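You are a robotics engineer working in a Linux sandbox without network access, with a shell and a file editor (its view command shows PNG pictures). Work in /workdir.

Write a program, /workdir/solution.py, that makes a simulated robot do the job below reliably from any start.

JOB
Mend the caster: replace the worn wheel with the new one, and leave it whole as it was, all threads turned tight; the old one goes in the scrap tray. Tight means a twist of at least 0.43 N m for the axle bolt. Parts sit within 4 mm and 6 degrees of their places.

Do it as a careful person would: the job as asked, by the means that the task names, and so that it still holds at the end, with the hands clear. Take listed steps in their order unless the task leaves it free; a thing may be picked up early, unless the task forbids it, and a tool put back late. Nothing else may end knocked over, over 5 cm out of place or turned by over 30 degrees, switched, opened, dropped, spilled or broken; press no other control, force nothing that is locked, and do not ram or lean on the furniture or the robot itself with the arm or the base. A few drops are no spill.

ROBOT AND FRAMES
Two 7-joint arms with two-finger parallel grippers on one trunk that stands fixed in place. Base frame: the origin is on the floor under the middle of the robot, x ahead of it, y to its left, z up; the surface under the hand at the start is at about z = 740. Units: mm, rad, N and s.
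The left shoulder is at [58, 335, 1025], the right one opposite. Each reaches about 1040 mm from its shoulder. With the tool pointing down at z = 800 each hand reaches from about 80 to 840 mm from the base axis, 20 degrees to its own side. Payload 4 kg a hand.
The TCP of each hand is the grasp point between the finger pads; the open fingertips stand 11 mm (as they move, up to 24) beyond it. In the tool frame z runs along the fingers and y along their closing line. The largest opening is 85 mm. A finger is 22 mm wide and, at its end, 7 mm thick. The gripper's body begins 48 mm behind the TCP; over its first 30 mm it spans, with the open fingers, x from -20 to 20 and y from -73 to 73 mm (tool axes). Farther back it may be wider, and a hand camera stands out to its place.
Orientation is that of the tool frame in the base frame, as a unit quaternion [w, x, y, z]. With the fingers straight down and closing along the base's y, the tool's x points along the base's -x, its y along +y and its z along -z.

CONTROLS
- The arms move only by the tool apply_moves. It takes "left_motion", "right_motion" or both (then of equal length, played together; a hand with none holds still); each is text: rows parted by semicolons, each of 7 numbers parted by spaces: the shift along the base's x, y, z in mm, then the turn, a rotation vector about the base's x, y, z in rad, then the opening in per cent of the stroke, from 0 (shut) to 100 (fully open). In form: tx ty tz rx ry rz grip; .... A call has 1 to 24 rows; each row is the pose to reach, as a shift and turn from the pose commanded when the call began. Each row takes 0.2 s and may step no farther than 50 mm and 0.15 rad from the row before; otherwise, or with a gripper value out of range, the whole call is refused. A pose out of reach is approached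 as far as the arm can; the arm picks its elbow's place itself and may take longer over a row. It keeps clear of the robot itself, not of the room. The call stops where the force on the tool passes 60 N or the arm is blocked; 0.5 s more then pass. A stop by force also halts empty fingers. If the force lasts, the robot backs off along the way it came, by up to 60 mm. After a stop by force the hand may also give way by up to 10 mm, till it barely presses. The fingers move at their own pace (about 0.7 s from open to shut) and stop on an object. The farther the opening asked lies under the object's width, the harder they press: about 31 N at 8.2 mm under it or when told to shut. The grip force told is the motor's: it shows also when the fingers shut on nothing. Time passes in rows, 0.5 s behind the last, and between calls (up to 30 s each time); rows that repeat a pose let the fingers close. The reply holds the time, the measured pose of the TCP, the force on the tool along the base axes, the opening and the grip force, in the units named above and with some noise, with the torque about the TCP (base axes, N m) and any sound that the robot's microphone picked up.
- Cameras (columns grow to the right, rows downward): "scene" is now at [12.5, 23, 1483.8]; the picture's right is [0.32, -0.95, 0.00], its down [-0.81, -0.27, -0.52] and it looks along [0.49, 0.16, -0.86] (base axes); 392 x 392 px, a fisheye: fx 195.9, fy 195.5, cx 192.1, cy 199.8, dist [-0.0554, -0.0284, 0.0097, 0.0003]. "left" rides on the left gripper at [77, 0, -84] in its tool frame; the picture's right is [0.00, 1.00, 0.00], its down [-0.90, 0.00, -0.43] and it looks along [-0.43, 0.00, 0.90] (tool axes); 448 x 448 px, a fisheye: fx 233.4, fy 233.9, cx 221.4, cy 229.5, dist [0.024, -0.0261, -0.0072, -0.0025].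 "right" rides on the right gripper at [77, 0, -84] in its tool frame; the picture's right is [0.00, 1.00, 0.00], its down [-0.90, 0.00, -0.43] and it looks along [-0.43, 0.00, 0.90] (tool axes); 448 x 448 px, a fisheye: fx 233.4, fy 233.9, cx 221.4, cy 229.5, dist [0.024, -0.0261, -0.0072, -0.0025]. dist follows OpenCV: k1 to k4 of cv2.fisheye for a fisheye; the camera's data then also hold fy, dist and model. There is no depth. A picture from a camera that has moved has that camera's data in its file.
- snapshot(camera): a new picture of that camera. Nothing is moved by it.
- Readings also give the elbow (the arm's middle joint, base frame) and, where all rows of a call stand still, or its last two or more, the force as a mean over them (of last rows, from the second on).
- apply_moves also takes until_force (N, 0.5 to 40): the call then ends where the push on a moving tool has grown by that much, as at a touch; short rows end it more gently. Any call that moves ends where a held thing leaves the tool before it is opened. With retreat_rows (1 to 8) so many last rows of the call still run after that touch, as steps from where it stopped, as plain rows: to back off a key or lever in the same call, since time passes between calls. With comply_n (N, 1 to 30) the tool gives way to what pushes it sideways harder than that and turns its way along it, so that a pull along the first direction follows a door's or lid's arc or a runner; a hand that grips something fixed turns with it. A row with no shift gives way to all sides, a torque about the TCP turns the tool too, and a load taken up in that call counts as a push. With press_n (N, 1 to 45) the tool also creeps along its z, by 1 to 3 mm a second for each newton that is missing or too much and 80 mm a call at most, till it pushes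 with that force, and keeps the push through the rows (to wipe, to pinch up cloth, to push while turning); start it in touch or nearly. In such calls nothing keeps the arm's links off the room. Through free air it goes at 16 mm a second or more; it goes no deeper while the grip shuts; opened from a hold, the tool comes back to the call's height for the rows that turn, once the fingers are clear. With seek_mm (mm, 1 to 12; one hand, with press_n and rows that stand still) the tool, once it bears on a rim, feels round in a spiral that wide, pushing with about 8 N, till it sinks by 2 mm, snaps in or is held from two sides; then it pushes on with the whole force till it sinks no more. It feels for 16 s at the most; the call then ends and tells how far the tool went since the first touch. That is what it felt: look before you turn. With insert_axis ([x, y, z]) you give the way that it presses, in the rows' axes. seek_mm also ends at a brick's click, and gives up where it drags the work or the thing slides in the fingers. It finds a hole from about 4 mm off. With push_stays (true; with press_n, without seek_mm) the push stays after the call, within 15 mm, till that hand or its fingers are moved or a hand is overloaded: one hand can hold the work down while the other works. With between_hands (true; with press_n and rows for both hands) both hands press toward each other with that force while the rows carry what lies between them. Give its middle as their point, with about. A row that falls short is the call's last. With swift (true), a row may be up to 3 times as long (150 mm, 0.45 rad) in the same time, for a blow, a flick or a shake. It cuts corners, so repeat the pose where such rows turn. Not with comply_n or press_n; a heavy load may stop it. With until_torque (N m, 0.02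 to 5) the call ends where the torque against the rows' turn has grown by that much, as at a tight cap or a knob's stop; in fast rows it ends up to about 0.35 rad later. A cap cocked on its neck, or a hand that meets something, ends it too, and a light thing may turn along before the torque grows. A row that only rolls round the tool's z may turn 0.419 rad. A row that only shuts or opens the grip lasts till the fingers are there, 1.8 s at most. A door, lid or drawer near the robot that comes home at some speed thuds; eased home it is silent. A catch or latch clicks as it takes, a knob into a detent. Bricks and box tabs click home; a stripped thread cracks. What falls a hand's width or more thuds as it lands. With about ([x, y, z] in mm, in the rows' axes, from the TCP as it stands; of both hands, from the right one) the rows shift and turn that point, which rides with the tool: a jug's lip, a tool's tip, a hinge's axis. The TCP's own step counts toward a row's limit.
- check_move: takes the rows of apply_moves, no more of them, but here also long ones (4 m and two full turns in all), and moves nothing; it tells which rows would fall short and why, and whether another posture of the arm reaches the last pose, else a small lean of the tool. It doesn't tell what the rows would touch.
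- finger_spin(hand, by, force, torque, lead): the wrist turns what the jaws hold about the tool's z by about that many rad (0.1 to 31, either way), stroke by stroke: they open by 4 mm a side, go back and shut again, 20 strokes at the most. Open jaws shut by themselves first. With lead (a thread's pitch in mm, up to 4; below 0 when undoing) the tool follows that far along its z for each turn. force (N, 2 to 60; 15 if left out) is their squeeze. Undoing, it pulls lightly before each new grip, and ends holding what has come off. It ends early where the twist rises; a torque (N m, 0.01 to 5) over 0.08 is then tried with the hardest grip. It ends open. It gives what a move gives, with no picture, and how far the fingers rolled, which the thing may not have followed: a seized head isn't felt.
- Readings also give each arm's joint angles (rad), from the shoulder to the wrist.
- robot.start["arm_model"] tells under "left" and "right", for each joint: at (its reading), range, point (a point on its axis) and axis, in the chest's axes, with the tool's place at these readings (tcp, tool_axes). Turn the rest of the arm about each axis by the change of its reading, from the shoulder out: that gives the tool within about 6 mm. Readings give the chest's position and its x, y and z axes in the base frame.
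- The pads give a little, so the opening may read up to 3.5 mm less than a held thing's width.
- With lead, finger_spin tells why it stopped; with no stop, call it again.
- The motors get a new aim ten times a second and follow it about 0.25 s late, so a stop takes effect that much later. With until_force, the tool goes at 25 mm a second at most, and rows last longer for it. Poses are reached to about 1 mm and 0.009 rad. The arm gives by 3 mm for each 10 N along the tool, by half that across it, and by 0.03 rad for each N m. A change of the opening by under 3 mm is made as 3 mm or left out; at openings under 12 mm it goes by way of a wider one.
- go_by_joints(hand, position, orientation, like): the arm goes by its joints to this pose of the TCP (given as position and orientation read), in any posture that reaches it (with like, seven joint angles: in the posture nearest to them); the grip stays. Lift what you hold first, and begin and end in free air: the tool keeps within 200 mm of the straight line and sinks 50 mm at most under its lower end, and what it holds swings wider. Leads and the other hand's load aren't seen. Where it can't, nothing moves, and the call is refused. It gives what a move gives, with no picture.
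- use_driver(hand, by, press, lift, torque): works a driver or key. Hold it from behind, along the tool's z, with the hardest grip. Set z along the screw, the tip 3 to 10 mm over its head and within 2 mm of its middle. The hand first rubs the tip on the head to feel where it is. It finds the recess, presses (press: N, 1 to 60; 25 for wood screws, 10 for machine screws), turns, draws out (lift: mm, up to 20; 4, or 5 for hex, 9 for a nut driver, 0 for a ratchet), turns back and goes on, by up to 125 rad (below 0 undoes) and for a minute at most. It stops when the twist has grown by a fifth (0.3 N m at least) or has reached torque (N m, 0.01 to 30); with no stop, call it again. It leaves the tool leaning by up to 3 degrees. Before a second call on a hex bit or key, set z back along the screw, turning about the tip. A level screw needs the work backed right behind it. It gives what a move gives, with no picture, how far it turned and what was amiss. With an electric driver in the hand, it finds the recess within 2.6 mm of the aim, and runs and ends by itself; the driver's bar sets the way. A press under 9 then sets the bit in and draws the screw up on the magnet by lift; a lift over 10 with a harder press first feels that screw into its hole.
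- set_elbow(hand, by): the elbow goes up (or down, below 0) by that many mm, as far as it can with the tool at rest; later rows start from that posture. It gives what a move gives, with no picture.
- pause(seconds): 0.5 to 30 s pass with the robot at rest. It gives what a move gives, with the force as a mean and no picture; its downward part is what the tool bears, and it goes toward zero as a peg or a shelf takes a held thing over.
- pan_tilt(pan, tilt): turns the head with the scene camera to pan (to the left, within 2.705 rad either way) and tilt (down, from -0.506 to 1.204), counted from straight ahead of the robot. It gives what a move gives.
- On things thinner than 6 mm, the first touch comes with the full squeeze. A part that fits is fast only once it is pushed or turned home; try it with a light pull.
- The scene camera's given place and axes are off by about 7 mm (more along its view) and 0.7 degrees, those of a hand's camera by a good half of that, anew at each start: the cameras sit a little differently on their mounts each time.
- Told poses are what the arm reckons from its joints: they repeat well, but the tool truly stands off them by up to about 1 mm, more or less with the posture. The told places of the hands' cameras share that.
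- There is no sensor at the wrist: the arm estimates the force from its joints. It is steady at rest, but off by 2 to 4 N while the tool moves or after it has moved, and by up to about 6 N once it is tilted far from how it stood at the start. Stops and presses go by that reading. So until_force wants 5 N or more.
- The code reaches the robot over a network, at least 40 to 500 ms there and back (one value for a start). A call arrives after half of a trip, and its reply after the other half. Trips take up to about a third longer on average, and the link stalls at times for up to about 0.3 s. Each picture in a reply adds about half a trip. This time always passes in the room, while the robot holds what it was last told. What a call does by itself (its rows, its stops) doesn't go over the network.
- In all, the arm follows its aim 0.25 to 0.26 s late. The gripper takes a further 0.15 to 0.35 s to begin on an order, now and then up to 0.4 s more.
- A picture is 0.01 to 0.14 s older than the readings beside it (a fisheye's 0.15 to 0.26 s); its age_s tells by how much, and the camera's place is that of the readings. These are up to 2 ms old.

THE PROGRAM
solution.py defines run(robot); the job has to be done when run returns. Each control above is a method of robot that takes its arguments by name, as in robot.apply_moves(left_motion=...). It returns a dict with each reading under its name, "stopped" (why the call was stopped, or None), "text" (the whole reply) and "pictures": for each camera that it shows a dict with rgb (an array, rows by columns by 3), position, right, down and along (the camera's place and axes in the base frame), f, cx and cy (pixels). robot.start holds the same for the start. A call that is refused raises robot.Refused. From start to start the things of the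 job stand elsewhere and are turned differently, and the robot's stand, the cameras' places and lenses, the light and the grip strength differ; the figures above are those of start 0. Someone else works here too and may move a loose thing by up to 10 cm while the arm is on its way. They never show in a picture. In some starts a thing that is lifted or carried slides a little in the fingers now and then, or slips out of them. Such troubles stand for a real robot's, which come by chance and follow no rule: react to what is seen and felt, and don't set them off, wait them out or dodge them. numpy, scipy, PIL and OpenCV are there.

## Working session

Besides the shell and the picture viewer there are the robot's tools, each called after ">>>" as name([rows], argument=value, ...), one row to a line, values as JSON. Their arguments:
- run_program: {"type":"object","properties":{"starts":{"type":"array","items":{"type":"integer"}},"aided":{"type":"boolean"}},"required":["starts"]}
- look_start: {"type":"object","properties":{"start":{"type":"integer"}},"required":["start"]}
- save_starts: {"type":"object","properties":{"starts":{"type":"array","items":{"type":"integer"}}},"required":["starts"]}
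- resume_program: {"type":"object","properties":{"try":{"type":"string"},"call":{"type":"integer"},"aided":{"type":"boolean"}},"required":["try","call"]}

Start 0 reads:
clock: 0.0
left_position: [448.8, 306.2, 1111.6]
left_orientation: [0.0, 0.0, 1.0, 0.0]
left_contact_force: [-0.2, 0.1, 0.2]
left_ft_torque: [-0.01, -0.04, -0.01]
left_finger_gap: 85.0
left_finger_force: 0.1
left_joint angles: [-0.48, 0.244, -0.709, 1.429, 0.159, 1.525, 2.922]
left_elbow: [143.1, 381.0, 1433.9]
right_position: [372.6, -55.7, 1133.9]
right_orientation: [0.0, 0.001, 1.0, 0.0]
right_contact_force: [0.0, -0.1, 0.0]
right_ft_torque: [0.01, 0.0, -0.01]
right_finger_gap: 85.0
right_finger_force: 0.1
right_joint angles: [0.843, 0.241, 0.171, 1.3, -0.04, 1.604, 2.464]
right_elbow: [132.0, -258.0, 1433.1]
chest position: [-0.0, -0.0, 1024.7]
chest axes: [[1.0, -0.0004, 0.0], [0.0004, 1.0, 0.0], [0.0, 0.0, 1.0]]
head pan, tilt: [0.323, 1.026]
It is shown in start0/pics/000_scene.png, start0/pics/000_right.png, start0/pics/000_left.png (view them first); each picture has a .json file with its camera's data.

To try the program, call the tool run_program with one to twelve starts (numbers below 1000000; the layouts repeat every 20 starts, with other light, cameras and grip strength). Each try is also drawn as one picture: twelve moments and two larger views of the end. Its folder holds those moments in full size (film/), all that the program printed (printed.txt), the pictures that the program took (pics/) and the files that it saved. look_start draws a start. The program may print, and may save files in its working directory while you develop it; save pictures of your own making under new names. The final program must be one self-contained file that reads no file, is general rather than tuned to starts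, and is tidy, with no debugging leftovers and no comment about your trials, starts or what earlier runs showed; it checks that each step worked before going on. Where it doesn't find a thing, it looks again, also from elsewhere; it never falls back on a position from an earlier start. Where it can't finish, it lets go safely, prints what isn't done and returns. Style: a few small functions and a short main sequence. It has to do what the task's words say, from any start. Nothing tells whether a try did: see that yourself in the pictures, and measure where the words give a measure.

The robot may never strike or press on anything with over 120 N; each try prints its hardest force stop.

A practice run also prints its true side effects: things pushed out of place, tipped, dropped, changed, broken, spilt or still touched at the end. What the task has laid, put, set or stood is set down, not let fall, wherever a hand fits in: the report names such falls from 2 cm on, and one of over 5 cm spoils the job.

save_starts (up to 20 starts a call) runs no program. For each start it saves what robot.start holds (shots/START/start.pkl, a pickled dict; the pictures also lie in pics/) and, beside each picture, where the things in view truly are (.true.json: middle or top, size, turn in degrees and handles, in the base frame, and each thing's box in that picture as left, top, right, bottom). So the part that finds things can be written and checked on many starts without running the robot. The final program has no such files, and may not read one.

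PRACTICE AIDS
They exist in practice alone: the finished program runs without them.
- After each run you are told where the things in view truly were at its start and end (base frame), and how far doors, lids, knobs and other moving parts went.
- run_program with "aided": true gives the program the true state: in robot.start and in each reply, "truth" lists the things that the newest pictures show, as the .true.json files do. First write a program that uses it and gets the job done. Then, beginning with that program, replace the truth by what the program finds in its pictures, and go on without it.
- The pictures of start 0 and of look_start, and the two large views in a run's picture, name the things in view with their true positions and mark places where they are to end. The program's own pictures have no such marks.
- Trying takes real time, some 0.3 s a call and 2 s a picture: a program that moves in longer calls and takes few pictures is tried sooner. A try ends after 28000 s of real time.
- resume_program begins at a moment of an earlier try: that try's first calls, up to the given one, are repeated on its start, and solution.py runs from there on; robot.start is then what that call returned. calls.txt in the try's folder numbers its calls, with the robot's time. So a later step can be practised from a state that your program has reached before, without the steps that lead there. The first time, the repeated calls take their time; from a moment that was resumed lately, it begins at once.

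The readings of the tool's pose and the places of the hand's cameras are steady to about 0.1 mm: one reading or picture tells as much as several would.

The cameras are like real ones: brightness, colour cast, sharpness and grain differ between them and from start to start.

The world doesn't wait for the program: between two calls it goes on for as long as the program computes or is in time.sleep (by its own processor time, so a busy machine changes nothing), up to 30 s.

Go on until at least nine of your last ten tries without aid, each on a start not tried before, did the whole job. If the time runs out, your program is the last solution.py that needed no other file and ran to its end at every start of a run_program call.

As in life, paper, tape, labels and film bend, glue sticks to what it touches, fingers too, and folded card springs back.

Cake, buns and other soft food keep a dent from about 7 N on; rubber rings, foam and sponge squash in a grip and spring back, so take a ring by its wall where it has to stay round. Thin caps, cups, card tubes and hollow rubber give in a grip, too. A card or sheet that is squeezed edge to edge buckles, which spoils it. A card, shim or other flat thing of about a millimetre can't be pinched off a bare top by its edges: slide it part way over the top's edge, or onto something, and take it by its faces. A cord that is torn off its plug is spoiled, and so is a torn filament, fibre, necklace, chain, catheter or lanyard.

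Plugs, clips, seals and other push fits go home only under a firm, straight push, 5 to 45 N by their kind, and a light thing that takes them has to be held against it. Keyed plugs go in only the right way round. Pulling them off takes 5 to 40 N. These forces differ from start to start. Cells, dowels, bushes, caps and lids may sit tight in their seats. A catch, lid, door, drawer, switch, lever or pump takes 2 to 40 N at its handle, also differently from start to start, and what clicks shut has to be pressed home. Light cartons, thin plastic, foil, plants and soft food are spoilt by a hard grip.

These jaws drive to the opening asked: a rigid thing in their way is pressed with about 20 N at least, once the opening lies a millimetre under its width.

```bash
cd /workdir; ls -laR . | head -50; cat start0/pics/*.json; nproc; free -g; python3 -V; pip list 2>/dev/null
```

```text
.:
total 16
drwxr-xr-x  4 agent agent 4096 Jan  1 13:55 .
drwxr-xr-x 22 root  root  4096 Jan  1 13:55 ..
drwxr-xr-x  2 agent agent 4096 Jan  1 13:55 pics
drwxr-xr-x  3 agent agent 4096 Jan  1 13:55 start0

./pics:
total 8
drwxr-xr-x 2 agent agent 4096 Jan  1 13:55 .
drwxr-xr-x 4 agent agent 4096 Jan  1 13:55 ..

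./start0:
total 12
drwxr-xr-x 3 agent agent 4096 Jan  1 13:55 .
drwxr-xr-x 4 agent agent 4096 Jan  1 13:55 ..
drwxr-xr-x 2 agent agent 4096 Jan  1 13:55 pics

./start0/pics:
total 824
drwxr-xr-x 2 agent agent   4096 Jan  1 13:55 .
drwxr-xr-x 3 agent agent   4096 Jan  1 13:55 ..
-rw-r--r-- 1 agent agent    269 Jan  1  1970 000_left.json
-rw-r--r-- 1 agent agent 295645 Jan  1  1970 000_left.png
-rw-r--r-- 1 agent agent    267 Jan  1  1970 000_right.json
-rw-r--r-- 1 agent agent 287717 Jan  1  1970 000_right.png
-rw-r--r-- 1 agent agent    270 Jan  1  1970 000_scene.json
-rw-r--r-- 1 agent agent 232101 Jan  1  1970 000_scene.png
{"position": [370.7, 306.8, 1195.9], "right": [0.0009, 1.0, 0.001], "down": [0.9025, -0.0013, 0.4308], "along": [0.4307, 0.0005, -0.9025], "f": 233.4, "cx": 221.4, "cy": 229.5, "fy": 233.9, "dist": [0.024, -0.0261, -0.0072, -0.0025], "model": "fisheye", "age_s": 0.203}{"position": [296.2, -55.8, 1218.2], "right": [0.0016, 1.0, 0.0013], "down": [0.9024, -0.002, 0.431], "along": [0.431, 0.0004, -0.9024], "f": 233.4, "cx": 221.4, "cy": 229.5, "fy": 233.9, "dist": [0.024, -0.0261, -0.0072, -0.0025], "model": "fisheye", "age_s": 0.219}{"position": [12.5, 23.0, 1483.8], "right": [0.3173, -0.9483, 0.0], "down": [-0.8113, -0.2715, -0.5178], "along": [0.491, 0.1643, -0.8555], "f": 195.9, "cx": 192.1, "cy": 199.8, "fy": 195.5, "dist": [-0.0554, -0.0284, 0.0097, 0.0003], "model": "fisheye", "age_s": 0.207}2
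               total        used        free      shared  buff/cache   available
Mem:               3           0           3           0           0           3
Swap:              0           0           0
Python 3.13.15
```

View /workdir/start0/pics/000_scene.png

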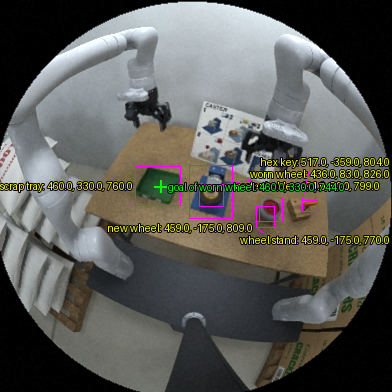

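View /workdir/start0/pics/000_right.png

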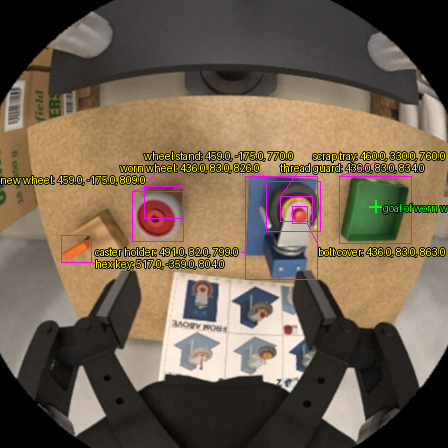

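View /workdir/start0/pics/000_left.png

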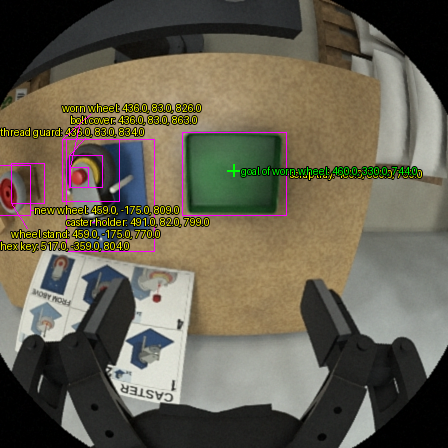

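>>> save_starts(starts=[0,1,2,3,4,5,6,7,8,9,10,11,12,13,14,15,16,17,18,19])

```text
shots/0: start.pkl, pics/000_scene.true.json, pics/000_right.true.json, pics/000_left.true.json
shots/1: start.pkl, pics/000_scene.true.json, pics/000_right.true.json, pics/000_left.true.json
shots/2: start.pkl, pics/000_scene.true.json, pics/000_right.true.json, pics/000_left.true.json
shots/3: start.pkl, pics/000_scene.true.json, pics/000_right.true.json, pics/000_left.true.json
shots/4: start.pkl, pics/000_scene.true.json, pics/000_right.true.json, pics/000_left.true.json
shots/5: start.pkl, pics/000_scene.true.json, pics/000_right.true.json, pics/000_left.true.json
shots/6: start.pkl, pics/000_scene.true.json, pics/000_right.true.json, pics/000_left.true.json
shots/7: start.pkl, pics/000_scene.true.json, pics/000_right.true.json, pics/000_left.true.json
shots/8: start.pkl, pics/000_scene.true.json, pics/000_right.true.json, pics/000_left.true.json
shots/9: start.pkl, pics/000_scene.true.json, pics/000_right.true.json, pics/000_left.true.json
shots/10: start.pkl, pics/000_scene.true.json, pics/000_right.true.json, pics/000_left.true.json
shots/11: start.pkl, pics/000_scene.true.json, pics/000_right.true.json, pics/000_left.true.json
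shots/12: start.pkl, pics/000_scene.true.json, pics/000_right.true.json, pics/000_left.true.json
shots/13: start.pkl, pics/000_scene.true.json, pics/000_right.true.json, pics/000_left.true.json
shots/14: start.pkl, pics/000_scene.true.json, pics/000_right.true.json, pics/000_left.true.json
shots/15: start.pkl, pics/000_scene.true.json, pics/000_right.true.json, pics/000_left.true.json
shots/16: start.pkl, pics/000_scene.true.json, pics/000_right.true.json, pics/000_left.true.json
shots/17: start.pkl, pics/000_scene.true.json, pics/000_right.true.json, pics/000_left.true.json
shots/18: start.pkl, pics/000_scene.true.json, pics/000_right.true.json, pics/000_left.true.json
shots/19: start.pkl, pics/000_scene.true.json, pics/000_right.true.json, pics/000_left.true.json
```

```bash
cd /workdir; ls -la shots/0 shots/0/pics; cat shots/0/pics/000_right.true.json; echo; python3 -c "
import pickle
d=pickle.load(open('shots/0/start.pkl','rb'))
for k,v in d.items():
    if k=='pictures':
        for c,p in v.items(): print(c,{a:(b if a!='rgb' else b.shape) for a,b in p.items()})
    else: print(k,repr(v))
"; python3 -c "
import numpy,scipy,cv2,PIL;print(numpy.__version__,scipy.__version__,cv2.__version__,PIL.__version__)
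try:
  import matplotlib; print('mpl')
except Exception as e: print(e)"
```

```text
shots/0:
total 1644
drwxr-xr-x  3 agent agent    4096 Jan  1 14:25 .
drwxr-xr-x 22 agent agent    4096 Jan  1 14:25 ..
drwxr-xr-x  2 agent agent    4096 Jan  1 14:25 pics
-rw-r--r--  1 agent agent 1670300 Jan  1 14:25 start.pkl

shots/0/pics:
total 828
drwxr-xr-x 2 agent agent   4096 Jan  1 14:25 .
drwxr-xr-x 3 agent agent   4096 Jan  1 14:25 ..
-rw-r--r-- 1 agent agent    269 Jan  1  1970 000_left.json
-rw-r--r-- 1 agent agent 294152 Jan  1  1970 000_left.png
-rw-r--r-- 1 agent agent   1473 Jan  1  1970 000_left.true.json
-rw-r--r-- 1 agent agent    267 Jan  1  1970 000_right.json
-rw-r--r-- 1 agent agent 286100 Jan  1  1970 000_right.png
-rw-r--r-- 1 agent agent   1480 Jan  1  1970 000_right.true.json
-rw-r--r-- 1 agent agent    270 Jan  1  1970 000_scene.json
-rw-r--r-- 1 agent agent 233178 Jan  1  1970 000_scene.png
-rw-r--r-- 1 agent agent   1424 Jan  1  1970 000_scene.true.json
{"time_s": 0.0, "things": [{"name": "caster holder", "centre": [491.0, 82.0, 799.0], "size": [150.0, 190.0, 118.0], "yaw": -90.0, "tilt": 0, "foot_top_z": [740.0, 858.0], "box": [245, 176, 317, 279]}, {"name": "new wheel", "centre": [459.0, -175.0, 809.0], "size": [100.0, 100.0, 28.0], "yaw": -93.0, "tilt": 0, "foot_top_z": [795.0, 823.0], "box": [132, 191, 183, 241]}, {"name": "thread guard", "centre": [436.0, 83.0, 834.0], "size": [56.0, 56.0, 28.0], "yaw": -90.0, "tilt": 0, "foot_top_z": [820.0, 848.0], "box": [280, 196, 312, 221]}, {"name": "bolt cover", "centre": [436.0, 83.0, 863.0], "size": [25.0, 25.0, 18.0], "yaw": -90.0, "tilt": 0, "foot_top_z": [854.0, 872.0], "box": [292, 206, 307, 223]}, {"name": "worn wheel", "centre": [436.0, 83.0, 826.0], "size": [100.0, 100.0, 28.0], "yaw": -90.0, "tilt": 0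, "foot_top_z": [812.0, 840.0], "box": [266, 181, 320, 231]}, {"name": "scrap tray", "top": [460.0, 330.0, 744.0], "size": [162.0, 142.0], "yaw": -90.0}, {"name": "scrap tray", "centre": [460.0, 330.0, 760.0], "size": [170.0, 150.0, 40.0], "yaw": -90.0, "tilt": 0, "foot_top_z": [740.0, 780.0], "box": [339, 176, 411, 243]}, {"name": "wheel stand", "centre": [459.0, -175.0, 770.0], "size": [80.0, 80.0, 61.0], "yaw": -93.0, "tilt": 0, "foot_top_z": [740.0, 801.0], "box": [144, 186, 183, 218]}, {"name": "hex key", "centre": [517.0, -359.0, 804.0], "size": [80.0, 18.0, 112.0], "yaw": -65.0, "tilt": 0, "foot_top_z": [748.0, 860.0], "box": [61, 235, 91, 262]}]}
stopped None
text 'clock: 0.0\nleft_position: [448.8, 306.2, 1111.6]\nleft_orientation: [0.0, 0.0, 1.0, 0.0]\nleft_contact_force: [-0.2, 0.1, 0.2]\nleft_ft_torque: [-0.01, -0.04, -0.01]\nleft_finger_gap: 85.0\nleft_finger_force: 0.1\nleft_joint angles: [-0.48, 0.244, -0.709, 1.429, 0.159, 1.525, 2.922]\nleft_elbow: [143.1, 381.0, 1433.9]\nright_position: [372.6, -55.7, 1133.9]\nright_orientation: [0.0, 0.001, 1.0, 0.0]\nright_contact_force: [0.0, -0.1, 0.0]\nright_ft_torque: [0.01, 0.0, -0.01]\nright_finger_gap: 85.0\nright_finger_force: 0.1\nright_joint angles: [0.843, 0.241, 0.171, 1.3, -0.04, 1.604, 2.464]\nright_elbow: [132.0, -258.0, 1433.1]\nchest position: [-0.0, -0.0, 1024.7]\nchest axes: [[1.0, -0.0004, 0.0], [0.0004, 1.0, 0.0], [0.0, 0.0, 1.0]]\nhead pan, tilt: [0.323, 1.026]'
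clock 0.0
left_position [448.8, 306.2, 1111.6]
left_orientation [0.0, 0.0, 1.0, 0.0]
left_contact_force [-0.2, 0.1, 0.2]
left_ft_torque [-0.01, -0.04, -0.01]
left_finger_gap 85.0
left_finger_force 0.1
left_joint angles [-0.48, 0.244, -0.709, 1.429, 0.159, 1.525, 2.922]
left_elbow [143.1, 381.0, 1433.9]
right_position [372.6, -55.7, 1133.9]
right_orientation [0.0, 0.001, 1.0, 0.0]
right_contact_force [0.0, -0.1, 0.0]
right_ft_torque [0.01, 0.0, -0.01]
right_finger_gap 85.0
right_finger_force 0.1
right_joint angles [0.843, 0.241, 0.171, 1.3, -0.04, 1.604, 2.464]
right_elbow [132.0, -258.0, 1433.1]
chest position [-0.0, -0.0, 1024.7]
chest axes [[1.0, -0.0004, 0.0], [0.0004, 1.0, 0.0], [0.0, 0.0, 1.0]]
head pan, tilt [0.323, 1.026]
scene {'position': array([  12.5,   23. , 1483.8]), 'right': array([ 0.3173, -0.9483,  0.    ]), 'down': array([-0.8113, -0.2715, -0.5178]), 'along': array([ 0.491 ,  0.1643, -0.8555]), 'f': 195.9, 'cx': 192.1, 'cy': 199.8, 'fy': 195.5, 'dist': array([-0.0554, -0.0284,  0.0097,  0.0003]), 'model': 'fisheye', 'age_s': 0.207, 'rgb': (392, 392, 3)}
right {'position': array([ 296.2,  -55.8, 1218.2]), 'right': array([0.0016, 1.    , 0.0013]), 'down': array([ 0.9024, -0.002 ,  0.431 ]), 'along': array([ 4.310e-01,  4.000e-04, -9.024e-01]), 'f': 233.4, 'cx': 221.4, 'cy': 229.5, 'fy': 233.9, 'dist': array([ 0.024 , -0.0261, -0.0072, -0.0025]), 'model': 'fisheye', 'age_s': 0.219, 'rgb': (448, 448, 3)}
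left {'position': array([ 370.7,  306.8, 1195.9]), 'right': array([9.e-04, 1.e+00, 1.e-03]), 'down': array([ 0.9025, -0.0013,  0.4308]), 'along': array([ 4.307e-01,  5.000e-04, -9.025e-01]), 'f': 233.4, 'cx': 221.4, 'cy': 229.5, 'fy': 233.9, 'dist': array([ 0.024 , -0.0261, -0.0072, -0.0025]), 'model': 'fisheye', 'age_s': 0.203, 'rgb': (448, 448, 3)}
arm_model {'left': {'at': [-0.48084, 0.244, -0.70773, 1.42908, 0.1583, 1.52594, 2.92255], 'range': [[-3.05433, 3.05433], [-2.19911, 2.19911], [-3.05433, 3.05433], [0.03491, 2.53073], [-3.05433, 3.05433], [-2.04204, 2.04204], [-3.05433, 3.05433]], 'point': [[60.0, 330.0, -128.4], [57.5, 334.8, 0.0], [99.6, 363.9, 204.2], [143.3, 381.3, 409.3], [345.3, 329.8, 401.0], [448.5, 306.6, 396.3], [448.5, 306.5, 228.8]], 'axis': [[0.0, 0.0, -1.0], [-0.4625, 0.8866, 0.0], [0.2141, 0.1117, 0.9704], [0.208, 0.9655, -0.157], [0.9751, -0.2173, -0.0447], [0.2175, 0.9761, 0.0004], [0.0003, 0.0003, -1.0]], 'slides': [False, False, False, False, False, False, False], 'tcp': [448.6, 306.6, 86.8], 'tool_axes': [[-1.0, 0.0002, -0.0003], [0.0002, 1.0, 0.0003], [0.0003, 0.0003, -1.0]]}, 'right': {'at': [0.84282, 0.2412, 0.17174, 1.29957, -0.04102, 1.60326, 2.46371], 'range': [[-3.05433, 3.05433], [-2.19911, 2.19911], [-3.05433, 3.05433], [0.03491, 2.53073], [-3.05433, 3.05433], [-2.04204, 2.04204], [-3.05433, 3.05433]], 'point': [[60.0, -330.0, -128.4], [64.0, -333.6, 0.0], [102.2, -300.3, 204.3], [131.7, -257.8, 408.3], [290.0, -122.3, 415.0], [372.4, -55.8, 418.6], [372.4, -55.6, 251.1]], 'axis': [[0.0, 0.0, 1.0], [-0.7465, 0.6654, 0.0], [-0.159, -0.1783, -0.971], [-0.625, 0.7795, -0.0408], [-0.7789, -0.6263, -0.0334], [-0.6266, 0.7793, 0.0001], [-0.0007, -0.0007, 1.0]], 'slides': [False, False, False, False, False, False, False], 'tcp': [372.5,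 -55.5, 109.1], 'tool_axes': [[-1.0, 0.0007, -0.0007], [0.0007, 1.0, 0.0007], [0.0007, 0.0007, -1.0]]}}
2.3.5 1.16.1 4.12.0 12.3.0
No module named 'matplotlib'
```

```bash
cd /workdir; python3 -c "
import json,pickle
for s in range(20):
    th={}
    for c in ['scene','right','left']:
        for t in json.load(open(f'shots/{s}/pics/000_{c}.true.json'))['things']:
            if 'centre' in t: th[t['name']]=t
    d=pickle.load(open(f'shots/{s}/start.pkl','rb'))
    print('START',s,d['left_position'],d['right_position'],d['head pan, tilt'],d['chest position'])
    for n,t in sorted(th.items()): print('   ',n,t['centre'],t['size'],t['yaw'],t['tilt'],t['foot_top_z'])
"
python3 -c "
from PIL import Image
im=Image.open('shots/0/pics/000_right.png').crop((40,150,420,400)).resize((1520,1000),Image.LANCZOS); im.save('pics/a.png')
im=Image.open('shots/0/pics/000_scene.png').crop((120,80,340,260)).resize((1320,1080),Image.LANCZOS); im.save('pics/b.png')
"
```

```text
START 0 [448.8, 306.2, 1111.6] [372.6, -55.7, 1133.9] [0.323, 1.026] [-0.0, -0.0, 1024.7]
    bolt cover [436.0, 83.0, 863.0] [25.0, 25.0, 18.0] -90.0 0 [854.0, 872.0]
    caster holder [491.0, 82.0, 799.0] [150.0, 190.0, 118.0] -90.0 0 [740.0, 858.0]
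    hex key [517.0, -359.0, 804.0] [80.0, 18.0, 112.0] -65.0 0 [748.0, 860.0]
    new wheel [459.0, -175.0, 809.0] [100.0, 100.0, 28.0] -93.0 0 [795.0, 823.0]
    scrap tray [460.0, 330.0, 760.0] [170.0, 150.0, 40.0] -90.0 0 [740.0, 780.0]
    thread guard [436.0, 83.0, 834.0] [56.0, 56.0, 28.0] -90.0 0 [820.0, 848.0]
    wheel stand [459.0, -175.0, 770.0] [80.0, 80.0, 61.0] -93.0 0 [740.0, 801.0]
    worn wheel [436.0, 83.0, 826.0] [100.0, 100.0, 28.0] -90.0 0 [812.0, 840.0]
START 1 [465.1, 281.8, 1039.5] [438.7, -138.2, 1094.2] [-0.03, 1.201] [-0.1, 0.1, 1024.8]
    bolt cover [361.0, 13.0, 863.0] [25.0, 25.0, 18.0] -92.0 0 [854.0, 872.0]
    caster holder [416.0, 11.0, 799.0] [150.0, 190.0, 118.0] -92.0 0 [740.0, 858.0]
    hex key [474.0, -333.0, 804.0] [80.0, 18.0, 112.0] -114.0 0 [748.0, 860.0]
    leaflet [719.0, -10.0, 873.0] [420.0, 193.0, 265.0] -73.0 0 [740.0, 1005.0]
    new wheel [485.0, -185.0, 809.0] [100.0, 100.0, 28.0] -89.0 0 [795.0, 823.0]
    scrap tray [460.0, 280.0, 760.0] [170.0, 150.0, 40.0] -90.0 0 [740.0, 780.0]
    thread guard [361.0, 13.0, 834.0] [56.0, 56.0, 28.0] -92.0 0 [820.0, 848.0]
    tool block [496.0, -332.0, 765.0] [100.0, 100.0, 50.0] -114.0 0 [740.0, 790.0]
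    wheel stand [485.0, -185.0, 770.0] [80.0, 80.0, 61.0] -89.0 0 [740.0, 801.0]
    worn wheel [361.0, 13.0, 826.0] [100.0, 100.0, 28.0] -92.0 0 [812.0, 840.0]
START 2 [430.1, 160.5, 1126.5] [423.2, -180.8, 1129.3] [0.168, 0.909] [-0.2, 0.1, 1024.7]
    bolt cover [424.0, -55.0, 863.0] [25.0, 25.0, 18.0] -78.0 0 [854.0, 872.0]
    caster holder [478.0, -44.0, 799.0] [150.0, 190.0, 118.0] -78.0 0 [740.0, 858.0]
    hex key [603.0, -390.0, 804.0] [80.0, 18.0, 112.0] -87.0 0 [748.0, 860.0]
    new wheel [470.0, -224.0, 809.0] [100.0, 100.0, 28.0] -114.0 0 [795.0, 823.0]
    scrap tray [510.0, 230.0, 760.0] [170.0, 150.0, 40.0] -90.0 0 [740.0, 780.0]
    thread guard [424.0, -55.0, 834.0] [56.0, 56.0, 28.0] -78.0 0 [820.0, 848.0]
    wheel stand [470.0, -224.0, 770.0] [80.0, 80.0, 61.0] -114.0 0 [740.0, 801.0]
    worn wheel [424.0, -55.0, 826.0] [100.0, 100.0, 28.0] -78.0 0 [812.0, 840.0]
START 3 [471.2, 270.8, 1046.9] [514.6, -175.6, 1042.3] [0.449, 1.136] [0.1, 0.1, 1024.8]
    bolt cover [557.0, 31.0, 863.0] [25.0, 25.0, 18.0] -117.0 0 [854.0, 872.0]
    caster holder [606.0, 6.0, 799.0] [150.0, 190.0, 118.0] -117.0 0 [740.0, 858.0]
    hex key [644.0, -408.0, 804.0] [80.0, 18.0, 112.0] -86.0 0 [748.0, 860.0]
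    leaflet [872.0, -40.0, 873.0] [420.0, 193.0, 265.0] -86.0 0 [740.0, 1005.0]
    new wheel [528.0, -197.0, 809.0] [100.0, 100.0, 28.0] -68.0 0 [795.0, 823.0]
    scrap tray [560.0, 280.0, 760.0] [170.0, 150.0, 40.0] -90.0 0 [740.0, 780.0]
    thread guard [557.0, 31.0, 834.0] [56.0, 56.0, 28.0] -117.0 0 [820.0, 848.0]
    tool block [663.0, -397.0, 765.0] [100.0, 100.0, 50.0] -86.0 0 [740.0, 790.0]
    wheel stand [528.0, -197.0, 770.0] [80.0, 80.0, 61.0] -68.0 0 [740.0, 801.0]
    worn wheel [557.0, 31.0, 826.0] [100.0, 100.0, 28.0] -117.0 0 [812.0, 840.0]
START 4 [494.4, 370.0, 1076.4] [447.0, -109.0, 1050.4] [-0.169, 0.705] [0.1, -0.1, 1024.8]
    bolt cover [421.0, 45.0, 863.0] [25.0, 25.0, 18.0] -64.0 0 [854.0, 872.0]
    caster holder [470.0, 69.0, 799.0] [150.0, 190.0, 118.0] -64.0 0 [740.0, 858.0]
    hex key [437.0, -368.0, 804.0] [80.0, 18.0, 112.0] -110.0 0 [748.0, 860.0]
    leaflet [730.0, 14.0, 873.0] [420.0, 193.0, 265.0] -85.0 0 [740.0, 1005.0]
    new wheel [300.0, -121.0, 809.0] [100.0, 100.0, 28.0] -105.0 0 [795.0, 823.0]
    scrap tray [410.0, 280.0, 760.0] [170.0, 150.0, 40.0] -90.0 0 [740.0, 780.0]
    thread guard [421.0, 45.0, 834.0] [56.0, 56.0, 28.0] -64.0 0 [820.0, 848.0]
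    tool block [459.0, -366.0, 765.0] [100.0, 100.0, 50.0] -110.0 0 [740.0, 790.0]
    wheel stand [300.0, -121.0, 770.0] [80.0, 80.0, 61.0] -105.0 0 [740.0, 801.0]
    worn wheel [421.0, 45.0, 826.0] [100.0, 100.0, 28.0] -64.0 0 [812.0, 840.0]
START 5 [454.8, 72.7, 1043.7] [471.8, -269.7, 1069.3] [-0.063, 0.874] [0.2, -0.2, 1024.8]
    bolt cover [560.0, -108.0, 863.0] [25.0, 25.0, 18.0] -89.0 0 [854.0, 872.0]
    caster holder [615.0, -107.0, 799.0] [150.0, 190.0, 118.0] -89.0 0 [740.0, 858.0]
    hex key [637.0, -452.0, 804.0] [80.0, 18.0, 112.0] -93.0 0 [748.0, 860.0]
    new wheel [512.0, -294.0, 809.0] [100.0, 100.0, 28.0] -99.0 0 [795.0, 823.0]
    scrap tray [560.0, 180.0, 760.0] [170.0, 150.0, 40.0] -90.0 0 [740.0, 780.0]
    thread guard [560.0, -108.0, 834.0] [56.0, 56.0, 28.0] -89.0 0 [820.0, 848.0]
    tool block [658.0, -443.0, 765.0] [100.0, 100.0, 50.0] -93.0 0 [740.0, 790.0]
    wheel stand [512.0, -294.0, 770.0] [80.0, 80.0, 61.0] -99.0 0 [740.0, 801.0]
    worn wheel [560.0, -108.0, 826.0] [100.0, 100.0, 28.0] -89.0 0 [812.0, 840.0]
START 6 [439.5, 136.0, 1129.5] [478.8, -256.5, 1065.1] [0.3, 0.798] [-0.1, 0.1, 1024.9]
    bolt cover [479.0, -5.0, 863.0] [25.0, 25.0, 18.0] -119.0 0 [854.0, 872.0]
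    caster holder [527.0, -31.0, 799.0] [150.0, 190.0, 118.0] -119.0 0 [740.0, 858.0]
    hex key [550.0, -430.0, 804.0] [80.0, 18.0, 112.0] -113.0 0 [748.0, 860.0]
    new wheel [495.0, -239.0, 809.0] [100.0, 100.0, 28.0] -75.0 0 [795.0, 823.0]
    scrap tray [560.0, 230.0, 760.0] [170.0, 150.0, 40.0] -90.0 0 [740.0, 780.0]
    thread guard [479.0, -5.0, 834.0] [56.0, 56.0, 28.0] -119.0 0 [820.0, 848.0]
    tool block [573.0, -428.0, 765.0] [100.0, 100.0, 50.0] -113.0 0 [740.0, 790.0]
    wheel stand [495.0, -239.0, 770.0] [80.0, 80.0, 61.0] -75.0 0 [740.0, 801.0]
    worn wheel [479.0, -5.0, 826.0] [100.0, 100.0, 28.0] -119.0 0 [812.0, 840.0]
START 7 [426.8, 171.5, 1059.0] [439.2, -137.7, 1111.5] [-0.194, 0.897] [0.0, 0.1, 1024.6]
    bolt cover [548.0, 38.0, 863.0] [25.0, 25.0, 18.0] -119.0 0 [854.0, 872.0]
    caster holder [596.0, 12.0, 799.0] [150.0, 190.0, 118.0] -119.0 0 [740.0, 858.0]
    new wheel [625.0, -210.0, 809.0] [100.0, 100.0, 28.0] -113.0 0 [795.0, 823.0]
    scrap tray [560.0, 280.0, 760.0] [170.0, 150.0, 40.0] -90.0 0 [740.0, 780.0]
    thread guard [548.0, 38.0, 834.0] [56.0, 56.0, 28.0] -119.0 0 [820.0, 848.0]
    wheel stand [625.0, -210.0, 770.0] [80.0, 80.0, 61.0] -113.0 0 [740.0, 801.0]
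    worn wheel [548.0, 38.0, 826.0] [100.0, 100.0, 28.0] -119.0 0 [812.0, 840.0]
START 8 [422.0, 182.9, 1108.3] [441.6, -127.5, 1051.0] [0.225, 0.96] [-0.1, 0.1, 1024.7]
    bolt cover [456.0, 1.0, 863.0] [25.0, 25.0, 18.0] -87.0 0 [854.0, 872.0]
    caster holder [511.0, 5.0, 799.0] [150.0, 190.0, 118.0] -87.0 0 [740.0, 858.0]
    hex key [698.0, -347.0, 804.0] [80.0, 18.0, 112.0] -101.0 0 [748.0, 860.0]
    new wheel [625.0, -202.0, 809.0] [100.0, 100.0, 28.0] -97.0 0 [795.0, 823.0]
    scrap tray [560.0, 280.0, 760.0] [170.0, 150.0, 40.0] -90.0 0 [740.0, 780.0]
    thread guard [456.0, 1.0, 834.0] [56.0, 56.0, 28.0] -87.0 0 [820.0, 848.0]
    wheel stand [625.0, -202.0, 770.0] [80.0, 80.0, 61.0] -97.0 0 [740.0, 801.0]
    worn wheel [456.0, 1.0, 826.0] [100.0, 100.0, 28.0] -87.0 0 [812.0, 840.0]
START 9 [502.6, 205.5, 1056.0] [509.2, -190.2, 1034.9] [0.367, 1.1] [-0.0, -0.0, 1024.9]
    bolt cover [468.0, 0.0, 863.0] [25.0, 25.0, 18.0] -97.0 0 [854.0, 872.0]
    caster holder [523.0, -7.0, 799.0] [150.0, 190.0, 118.0] -97.0 0 [740.0, 858.0]
    hex key [480.0, -422.0, 804.0] [80.0, 18.0, 112.0] -125.0 0 [748.0, 860.0]
    leaflet [788.0, -119.0, 873.0] [420.0, 193.0, 265.0] -90.0 0 [740.0, 1005.0]
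    new wheel [557.0, -176.0, 809.0] [100.0, 100.0, 28.0] -90.0 0 [795.0, 823.0]
    scrap tray [460.0, 230.0, 760.0] [170.0, 150.0, 40.0] -90.0 0 [740.0, 780.0]
    thread guard [468.0, 0.0, 834.0] [56.0, 56.0, 28.0] -97.0 0 [820.0, 848.0]
    tool block [502.0, -425.0, 765.0] [100.0, 100.0, 50.0] -125.0 0 [740.0, 790.0]
    wheel stand [557.0, -176.0, 770.0] [80.0, 80.0, 61.0] -90.0 0 [740.0, 801.0]
    worn wheel [468.0, 0.0, 826.0] [100.0, 100.0, 28.0] -97.0 0 [812.0, 840.0]
START 10 [446.6, 310.3, 1104.8] [448.8, -100.4, 1089.6] [0.218, 0.958] [-0.1, -0.1, 1024.9]
    bolt cover [497.0, 115.0, 863.0] [25.0, 25.0, 18.0] -104.0 0 [854.0, 872.0]
    caster holder [550.0, 102.0, 799.0] [150.0, 190.0, 118.0] -104.0 0 [740.0, 858.0]
    hex key [451.0, -280.0, 804.0] [80.0, 18.0, 112.0] -92.0 0 [748.0, 860.0]
    new wheel [592.0, -98.0, 809.0] [100.0, 100.0, 28.0] -125.0 0 [795.0, 823.0]
    scrap tray [510.0, 330.0, 760.0] [170.0, 150.0, 40.0] -90.0 0 [740.0, 780.0]
    thread guard [497.0, 115.0, 834.0] [56.0, 56.0, 28.0] -104.0 0 [820.0, 848.0]
    tool block [471.0, -270.0, 765.0] [100.0, 100.0, 50.0] -92.0 0 [740.0, 790.0]
    wheel stand [592.0, -98.0, 770.0] [80.0, 80.0, 61.0] -125.0 0 [740.0, 801.0]
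    worn wheel [497.0, 115.0, 826.0] [100.0, 100.0, 28.0] -104.0 0 [812.0, 840.0]
START 11 [392.6, 239.9, 1127.4] [440.3, -133.5, 1109.6] [-0.169, 0.951] [-0.0, -0.0, 1024.8]
    bolt cover [565.0, 96.0, 863.0] [25.0, 25.0, 18.0] -113.0 0 [854.0, 872.0]
    caster holder [615.0, 74.0, 799.0] [150.0, 190.0, 118.0] -113.0 0 [740.0, 858.0]
    hex key [671.0, -189.0, 804.0] [80.0, 18.0, 112.0] -126.0 0 [748.0, 860.0]
    new wheel [518.0, -154.0, 809.0] [100.0, 100.0, 28.0] -89.0 0 [795.0, 823.0]
    scrap tray [560.0, 330.0, 760.0] [170.0, 150.0, 40.0] -90.0 0 [740.0, 780.0]
    thread guard [565.0, 96.0, 834.0] [56.0, 56.0, 28.0] -113.0 0 [820.0, 848.0]
    tool block [693.0, -192.0, 765.0] [100.0, 100.0, 50.0] -126.0 0 [740.0, 790.0]
    wheel stand [518.0, -154.0, 770.0] [80.0, 80.0, 61.0] -89.0 0 [740.0, 801.0]
    worn wheel [565.0, 96.0, 826.0] [100.0, 100.0, 28.0] -113.0 0 [812.0, 840.0]
START 12 [445.7, 112.2, 1103.8] [479.1, -257.1, 1055.1] [-0.515, 1.201] [-0.2, -0.0, 1024.8]
    bolt cover [424.0, -57.0, 863.0] [25.0, 25.0, 18.0] -108.0 0 [854.0, 872.0]
    caster holder [476.0, -74.0, 799.0] [150.0, 190.0, 118.0] -108.0 0 [740.0, 858.0]
    hex key [512.0, -461.0, 804.0] [80.0, 18.0, 112.0] -77.0 0 [748.0, 860.0]
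    leaflet [746.0, -30.0, 873.0] [420.0, 193.0, 265.0] -82.0 0 [740.0, 1005.0]
    new wheel [412.0, -300.0, 809.0] [100.0, 100.0, 28.0] -93.0 0 [795.0, 823.0]
    scrap tray [460.0, 180.0, 760.0] [170.0, 150.0, 40.0] -90.0 0 [740.0, 780.0]
    thread guard [424.0, -57.0, 834.0] [56.0, 56.0, 28.0] -108.0 0 [820.0, 848.0]
    tool block [529.0, -447.0, 765.0] [100.0, 100.0, 50.0] -77.0 0 [740.0, 790.0]
    wheel stand [412.0, -300.0, 770.0] [80.0, 80.0, 61.0] -93.0 0 [740.0, 801.0]
    worn wheel [424.0, -57.0, 826.0] [100.0, 100.0, 28.0] -108.0 0 [812.0, 840.0]
START 13 [542.7, 30.5, 1089.8] [412.0, -354.6, 1114.4] [-0.056, 0.949] [0.1, -0.1, 1024.8]
    bolt cover [493.0, -155.0, 863.0] [25.0, 25.0, 18.0] -105.0 0 [854.0, 872.0]
    caster holder [546.0, -169.0, 799.0] [150.0, 190.0, 118.0] -105.0 0 [740.0, 858.0]
    hex key [558.0, -496.0, 804.0] [80.0, 18.0, 112.0] -103.0 0 [748.0, 860.0]
    leaflet [825.0, -60.0, 873.0] [420.0, 193.0, 265.0] -101.0 0 [740.0, 1005.0]
    new wheel [485.0, -338.0, 809.0] [100.0, 100.0, 28.0] -88.0 0 [795.0, 823.0]
    scrap tray [510.0, 130.0, 760.0] [170.0, 150.0, 40.0] -90.0 0 [740.0, 780.0]
    thread guard [493.0, -155.0, 834.0] [56.0, 56.0, 28.0] -105.0 0 [820.0, 848.0]
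    tool block [580.0, -491.0, 765.0] [100.0, 100.0, 50.0] -103.0 0 [740.0, 790.0]
    wheel stand [485.0, -338.0, 770.0] [80.0, 80.0, 61.0] -88.0 0 [740.0, 801.0]
    worn wheel [493.0, -155.0, 826.0] [100.0, 100.0, 28.0] -105.0 0 [812.0, 840.0]
START 14 [512.1, 181.4, 1032.0] [382.2, -255.0, 1124.8] [-0.127, 0.977] [0.1, -0.0, 1024.7]
    bolt cover [469.0, -65.0, 863.0] [25.0, 25.0, 18.0] -64.0 0 [854.0, 872.0]
    caster holder [519.0, -42.0, 799.0] [150.0, 190.0, 118.0] -64.0 0 [740.0, 858.0]
    hex key [606.0, -461.0, 804.0] [80.0, 18.0, 112.0] -67.0 0 [748.0, 860.0]
    leaflet [777.0, 24.0, 873.0] [420.0, 193.0, 265.0] -97.0 0 [740.0, 1005.0]
    new wheel [540.0, -292.0, 809.0] [100.0, 100.0, 28.0] -80.0 0 [795.0, 823.0]
    scrap tray [460.0, 230.0, 760.0] [170.0, 150.0, 40.0] -90.0 0 [740.0, 780.0]
    thread guard [469.0, -65.0, 834.0] [56.0, 56.0, 28.0] -64.0 0 [820.0, 848.0]
    wheel stand [540.0, -292.0, 770.0] [80.0, 80.0, 61.0] -80.0 0 [740.0, 801.0]
    worn wheel [469.0, -65.0, 826.0] [100.0, 100.0, 28.0] -64.0 0 [812.0, 840.0]
START 15 [436.5, 144.2, 1069.2] [455.8, -296.8, 1098.7] [-0.206, 0.644] [0.0, 0.1, 1024.8]
    bolt cover [485.0, -74.0, 863.0] [25.0, 25.0, 18.0] -106.0 0 [854.0, 872.0]
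    caster holder [538.0, -89.0, 799.0] [150.0, 190.0, 118.0] -106.0 0 [740.0, 858.0]
    hex key [564.0, -447.0, 804.0] [80.0, 18.0, 112.0] -104.0 0 [748.0, 860.0]
    leaflet [778.0, -20.0, 873.0] [420.0, 193.0, 265.0] -94.0 0 [740.0, 1005.0]
    new wheel [318.0, -163.0, 809.0] [100.0, 100.0, 28.0] -99.0 0 [795.0, 823.0]
    scrap tray [460.0, 180.0, 760.0] [170.0, 150.0, 40.0] -90.0 0 [740.0, 780.0]
    thread guard [485.0, -74.0, 834.0] [56.0, 56.0, 28.0] -106.0 0 [820.0, 848.0]
    tool block [586.0, -443.0, 765.0] [100.0, 100.0, 50.0] -104.0 0 [740.0, 790.0]
    wheel stand [318.0, -163.0, 770.0] [80.0, 80.0, 61.0] -99.0 0 [740.0, 801.0]
    worn wheel [485.0, -74.0, 826.0] [100.0, 100.0, 28.0] -106.0 0 [812.0, 840.0]
START 16 [423.3, 179.3, 1112.6] [411.9, -203.9, 1104.1] [-0.016, 0.979] [0.1, 0.0, 1024.8]
    bolt cover [437.0, -29.0, 863.0] [25.0, 25.0, 18.0] -86.0 0 [854.0, 872.0]
    caster holder [492.0, -25.0, 799.0] [150.0, 190.0, 118.0] -86.0 0 [740.0, 858.0]
    hex key [552.0, -441.0, 804.0] [80.0, 18.0, 112.0] -71.0 0 [748.0, 860.0]
    leaflet [754.0, -103.0, 873.0] [420.0, 193.0, 265.0] -87.0 0 [740.0, 1005.0]
    new wheel [502.0, -274.0, 809.0] [100.0, 100.0, 28.0] -86.0 0 [795.0, 823.0]
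    scrap tray [410.0, 230.0, 760.0] [170.0, 150.0, 40.0] -90.0 0 [740.0, 780.0]
    thread guard [437.0, -29.0, 834.0] [56.0, 56.0, 28.0] -86.0 0 [820.0, 848.0]
    tool block [568.0, -425.0, 765.0] [100.0, 100.0, 50.0] -71.0 0 [740.0, 790.0]
    wheel stand [502.0, -274.0, 770.0] [80.0, 80.0, 61.0] -86.0 0 [740.0, 801.0]
    worn wheel [437.0, -29.0, 826.0] [100.0, 100.0, 28.0] -86.0 0 [812.0, 840.0]
START 17 [433.2, 153.4, 1052.2] [427.9, -168.8, 1107.8] [-0.244, 0.869] [-0.0, 0.0, 1024.8]
    bolt cover [441.0, 16.0, 863.0] [25.0, 25.0, 18.0] -138.0 0 [854.0, 872.0]
    caster holder [478.0, -25.0, 799.0] [150.0, 190.0, 118.0] -138.0 0 [740.0, 858.0]
    hex key [564.0, -348.0, 804.0] [80.0, 18.0, 112.0] -115.0 0 [748.0, 860.0]
    leaflet [783.0, 46.0, 873.0] [420.0, 193.0, 265.0] -97.0 0 [740.0, 1005.0]
    new wheel [400.0, -251.0, 809.0] [100.0, 100.0, 28.0] -84.0 0 [795.0, 823.0]
    scrap tray [460.0, 230.0, 760.0] [170.0, 150.0, 40.0] -90.0 0 [740.0, 780.0]
    thread guard [441.0, 16.0, 834.0] [56.0, 56.0, 28.0] -138.0 0 [820.0, 848.0]
    tool block [586.0, -348.0, 765.0] [100.0, 100.0, 50.0] -115.0 0 [740.0, 790.0]
    wheel stand [400.0, -251.0, 770.0] [80.0, 80.0, 61.0] -84.0 0 [740.0, 801.0]
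    worn wheel [441.0, 16.0, 826.0] [100.0, 100.0, 28.0] -138.0 0 [812.0, 840.0]
START 18 [425.5, 174.7, 1103.8] [455.4, -297.2, 1107.2] [-0.147, 0.944] [-0.2, -0.1, 1024.8]
    bolt cover [604.0, -73.0, 863.0] [25.0, 25.0, 18.0] -75.0 0 [854.0, 872.0]
    caster holder [657.0, -58.0, 799.0] [150.0, 190.0, 118.0] -75.0 0 [740.0, 858.0]
    hex key [716.0, -411.0, 804.0] [80.0, 18.0, 112.0] -92.0 0 [748.0, 860.0]
    new wheel [712.0, -235.0, 809.0] [100.0, 100.0, 28.0] -104.0 0 [795.0, 823.0]
    scrap tray [610.0, 180.0, 760.0] [170.0, 150.0, 40.0] -90.0 0 [740.0, 780.0]
    thread guard [604.0, -73.0, 834.0] [56.0, 56.0, 28.0] -75.0 0 [820.0, 848.0]
    wheel stand [712.0, -235.0, 770.0] [80.0, 80.0, 61.0] -104.0 0 [740.0, 801.0]
    worn wheel [604.0, -73.0, 826.0] [100.0, 100.0, 28.0] -75.0 0 [812.0, 840.0]
START 19 [487.0, 314.6, 1046.8] [431.2, -160.1, 1100.8] [0.051, 1.061] [-0.0, 0.1, 1024.8]
    bolt cover [347.0, 25.0, 863.0] [25.0, 25.0, 18.0] -78.0 0 [854.0, 872.0]
    caster holder [401.0, 36.0, 799.0] [150.0, 190.0, 118.0] -78.0 0 [740.0, 858.0]
    hex key [554.0, -394.0, 804.0] [80.0, 18.0, 112.0] -96.0 0 [748.0, 860.0]
    leaflet [661.0, -55.0, 873.0] [420.0, 193.0, 265.0] -95.0 0 [740.0, 1005.0]
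    new wheel [383.0, -182.0, 809.0] [100.0, 100.0, 28.0] -129.0 0 [795.0, 823.0]
    scrap tray [410.0, 280.0, 760.0] [170.0, 150.0, 40.0] -90.0 0 [740.0, 780.0]
    thread guard [347.0, 25.0, 834.0] [56.0, 56.0, 28.0] -78.0 0 [820.0, 848.0]
    tool block [575.0, -386.0, 765.0] [100.0, 100.0, 50.0] -96.0 0 [740.0, 790.0]
    wheel stand [383.0, -182.0, 770.0] [80.0, 80.0, 61.0] -129.0 0 [740.0, 801.0]
    worn wheel [347.0, 25.0, 826.0] [100.0, 100.0, 28.0] -78.0 0 [812.0, 840.0]
```

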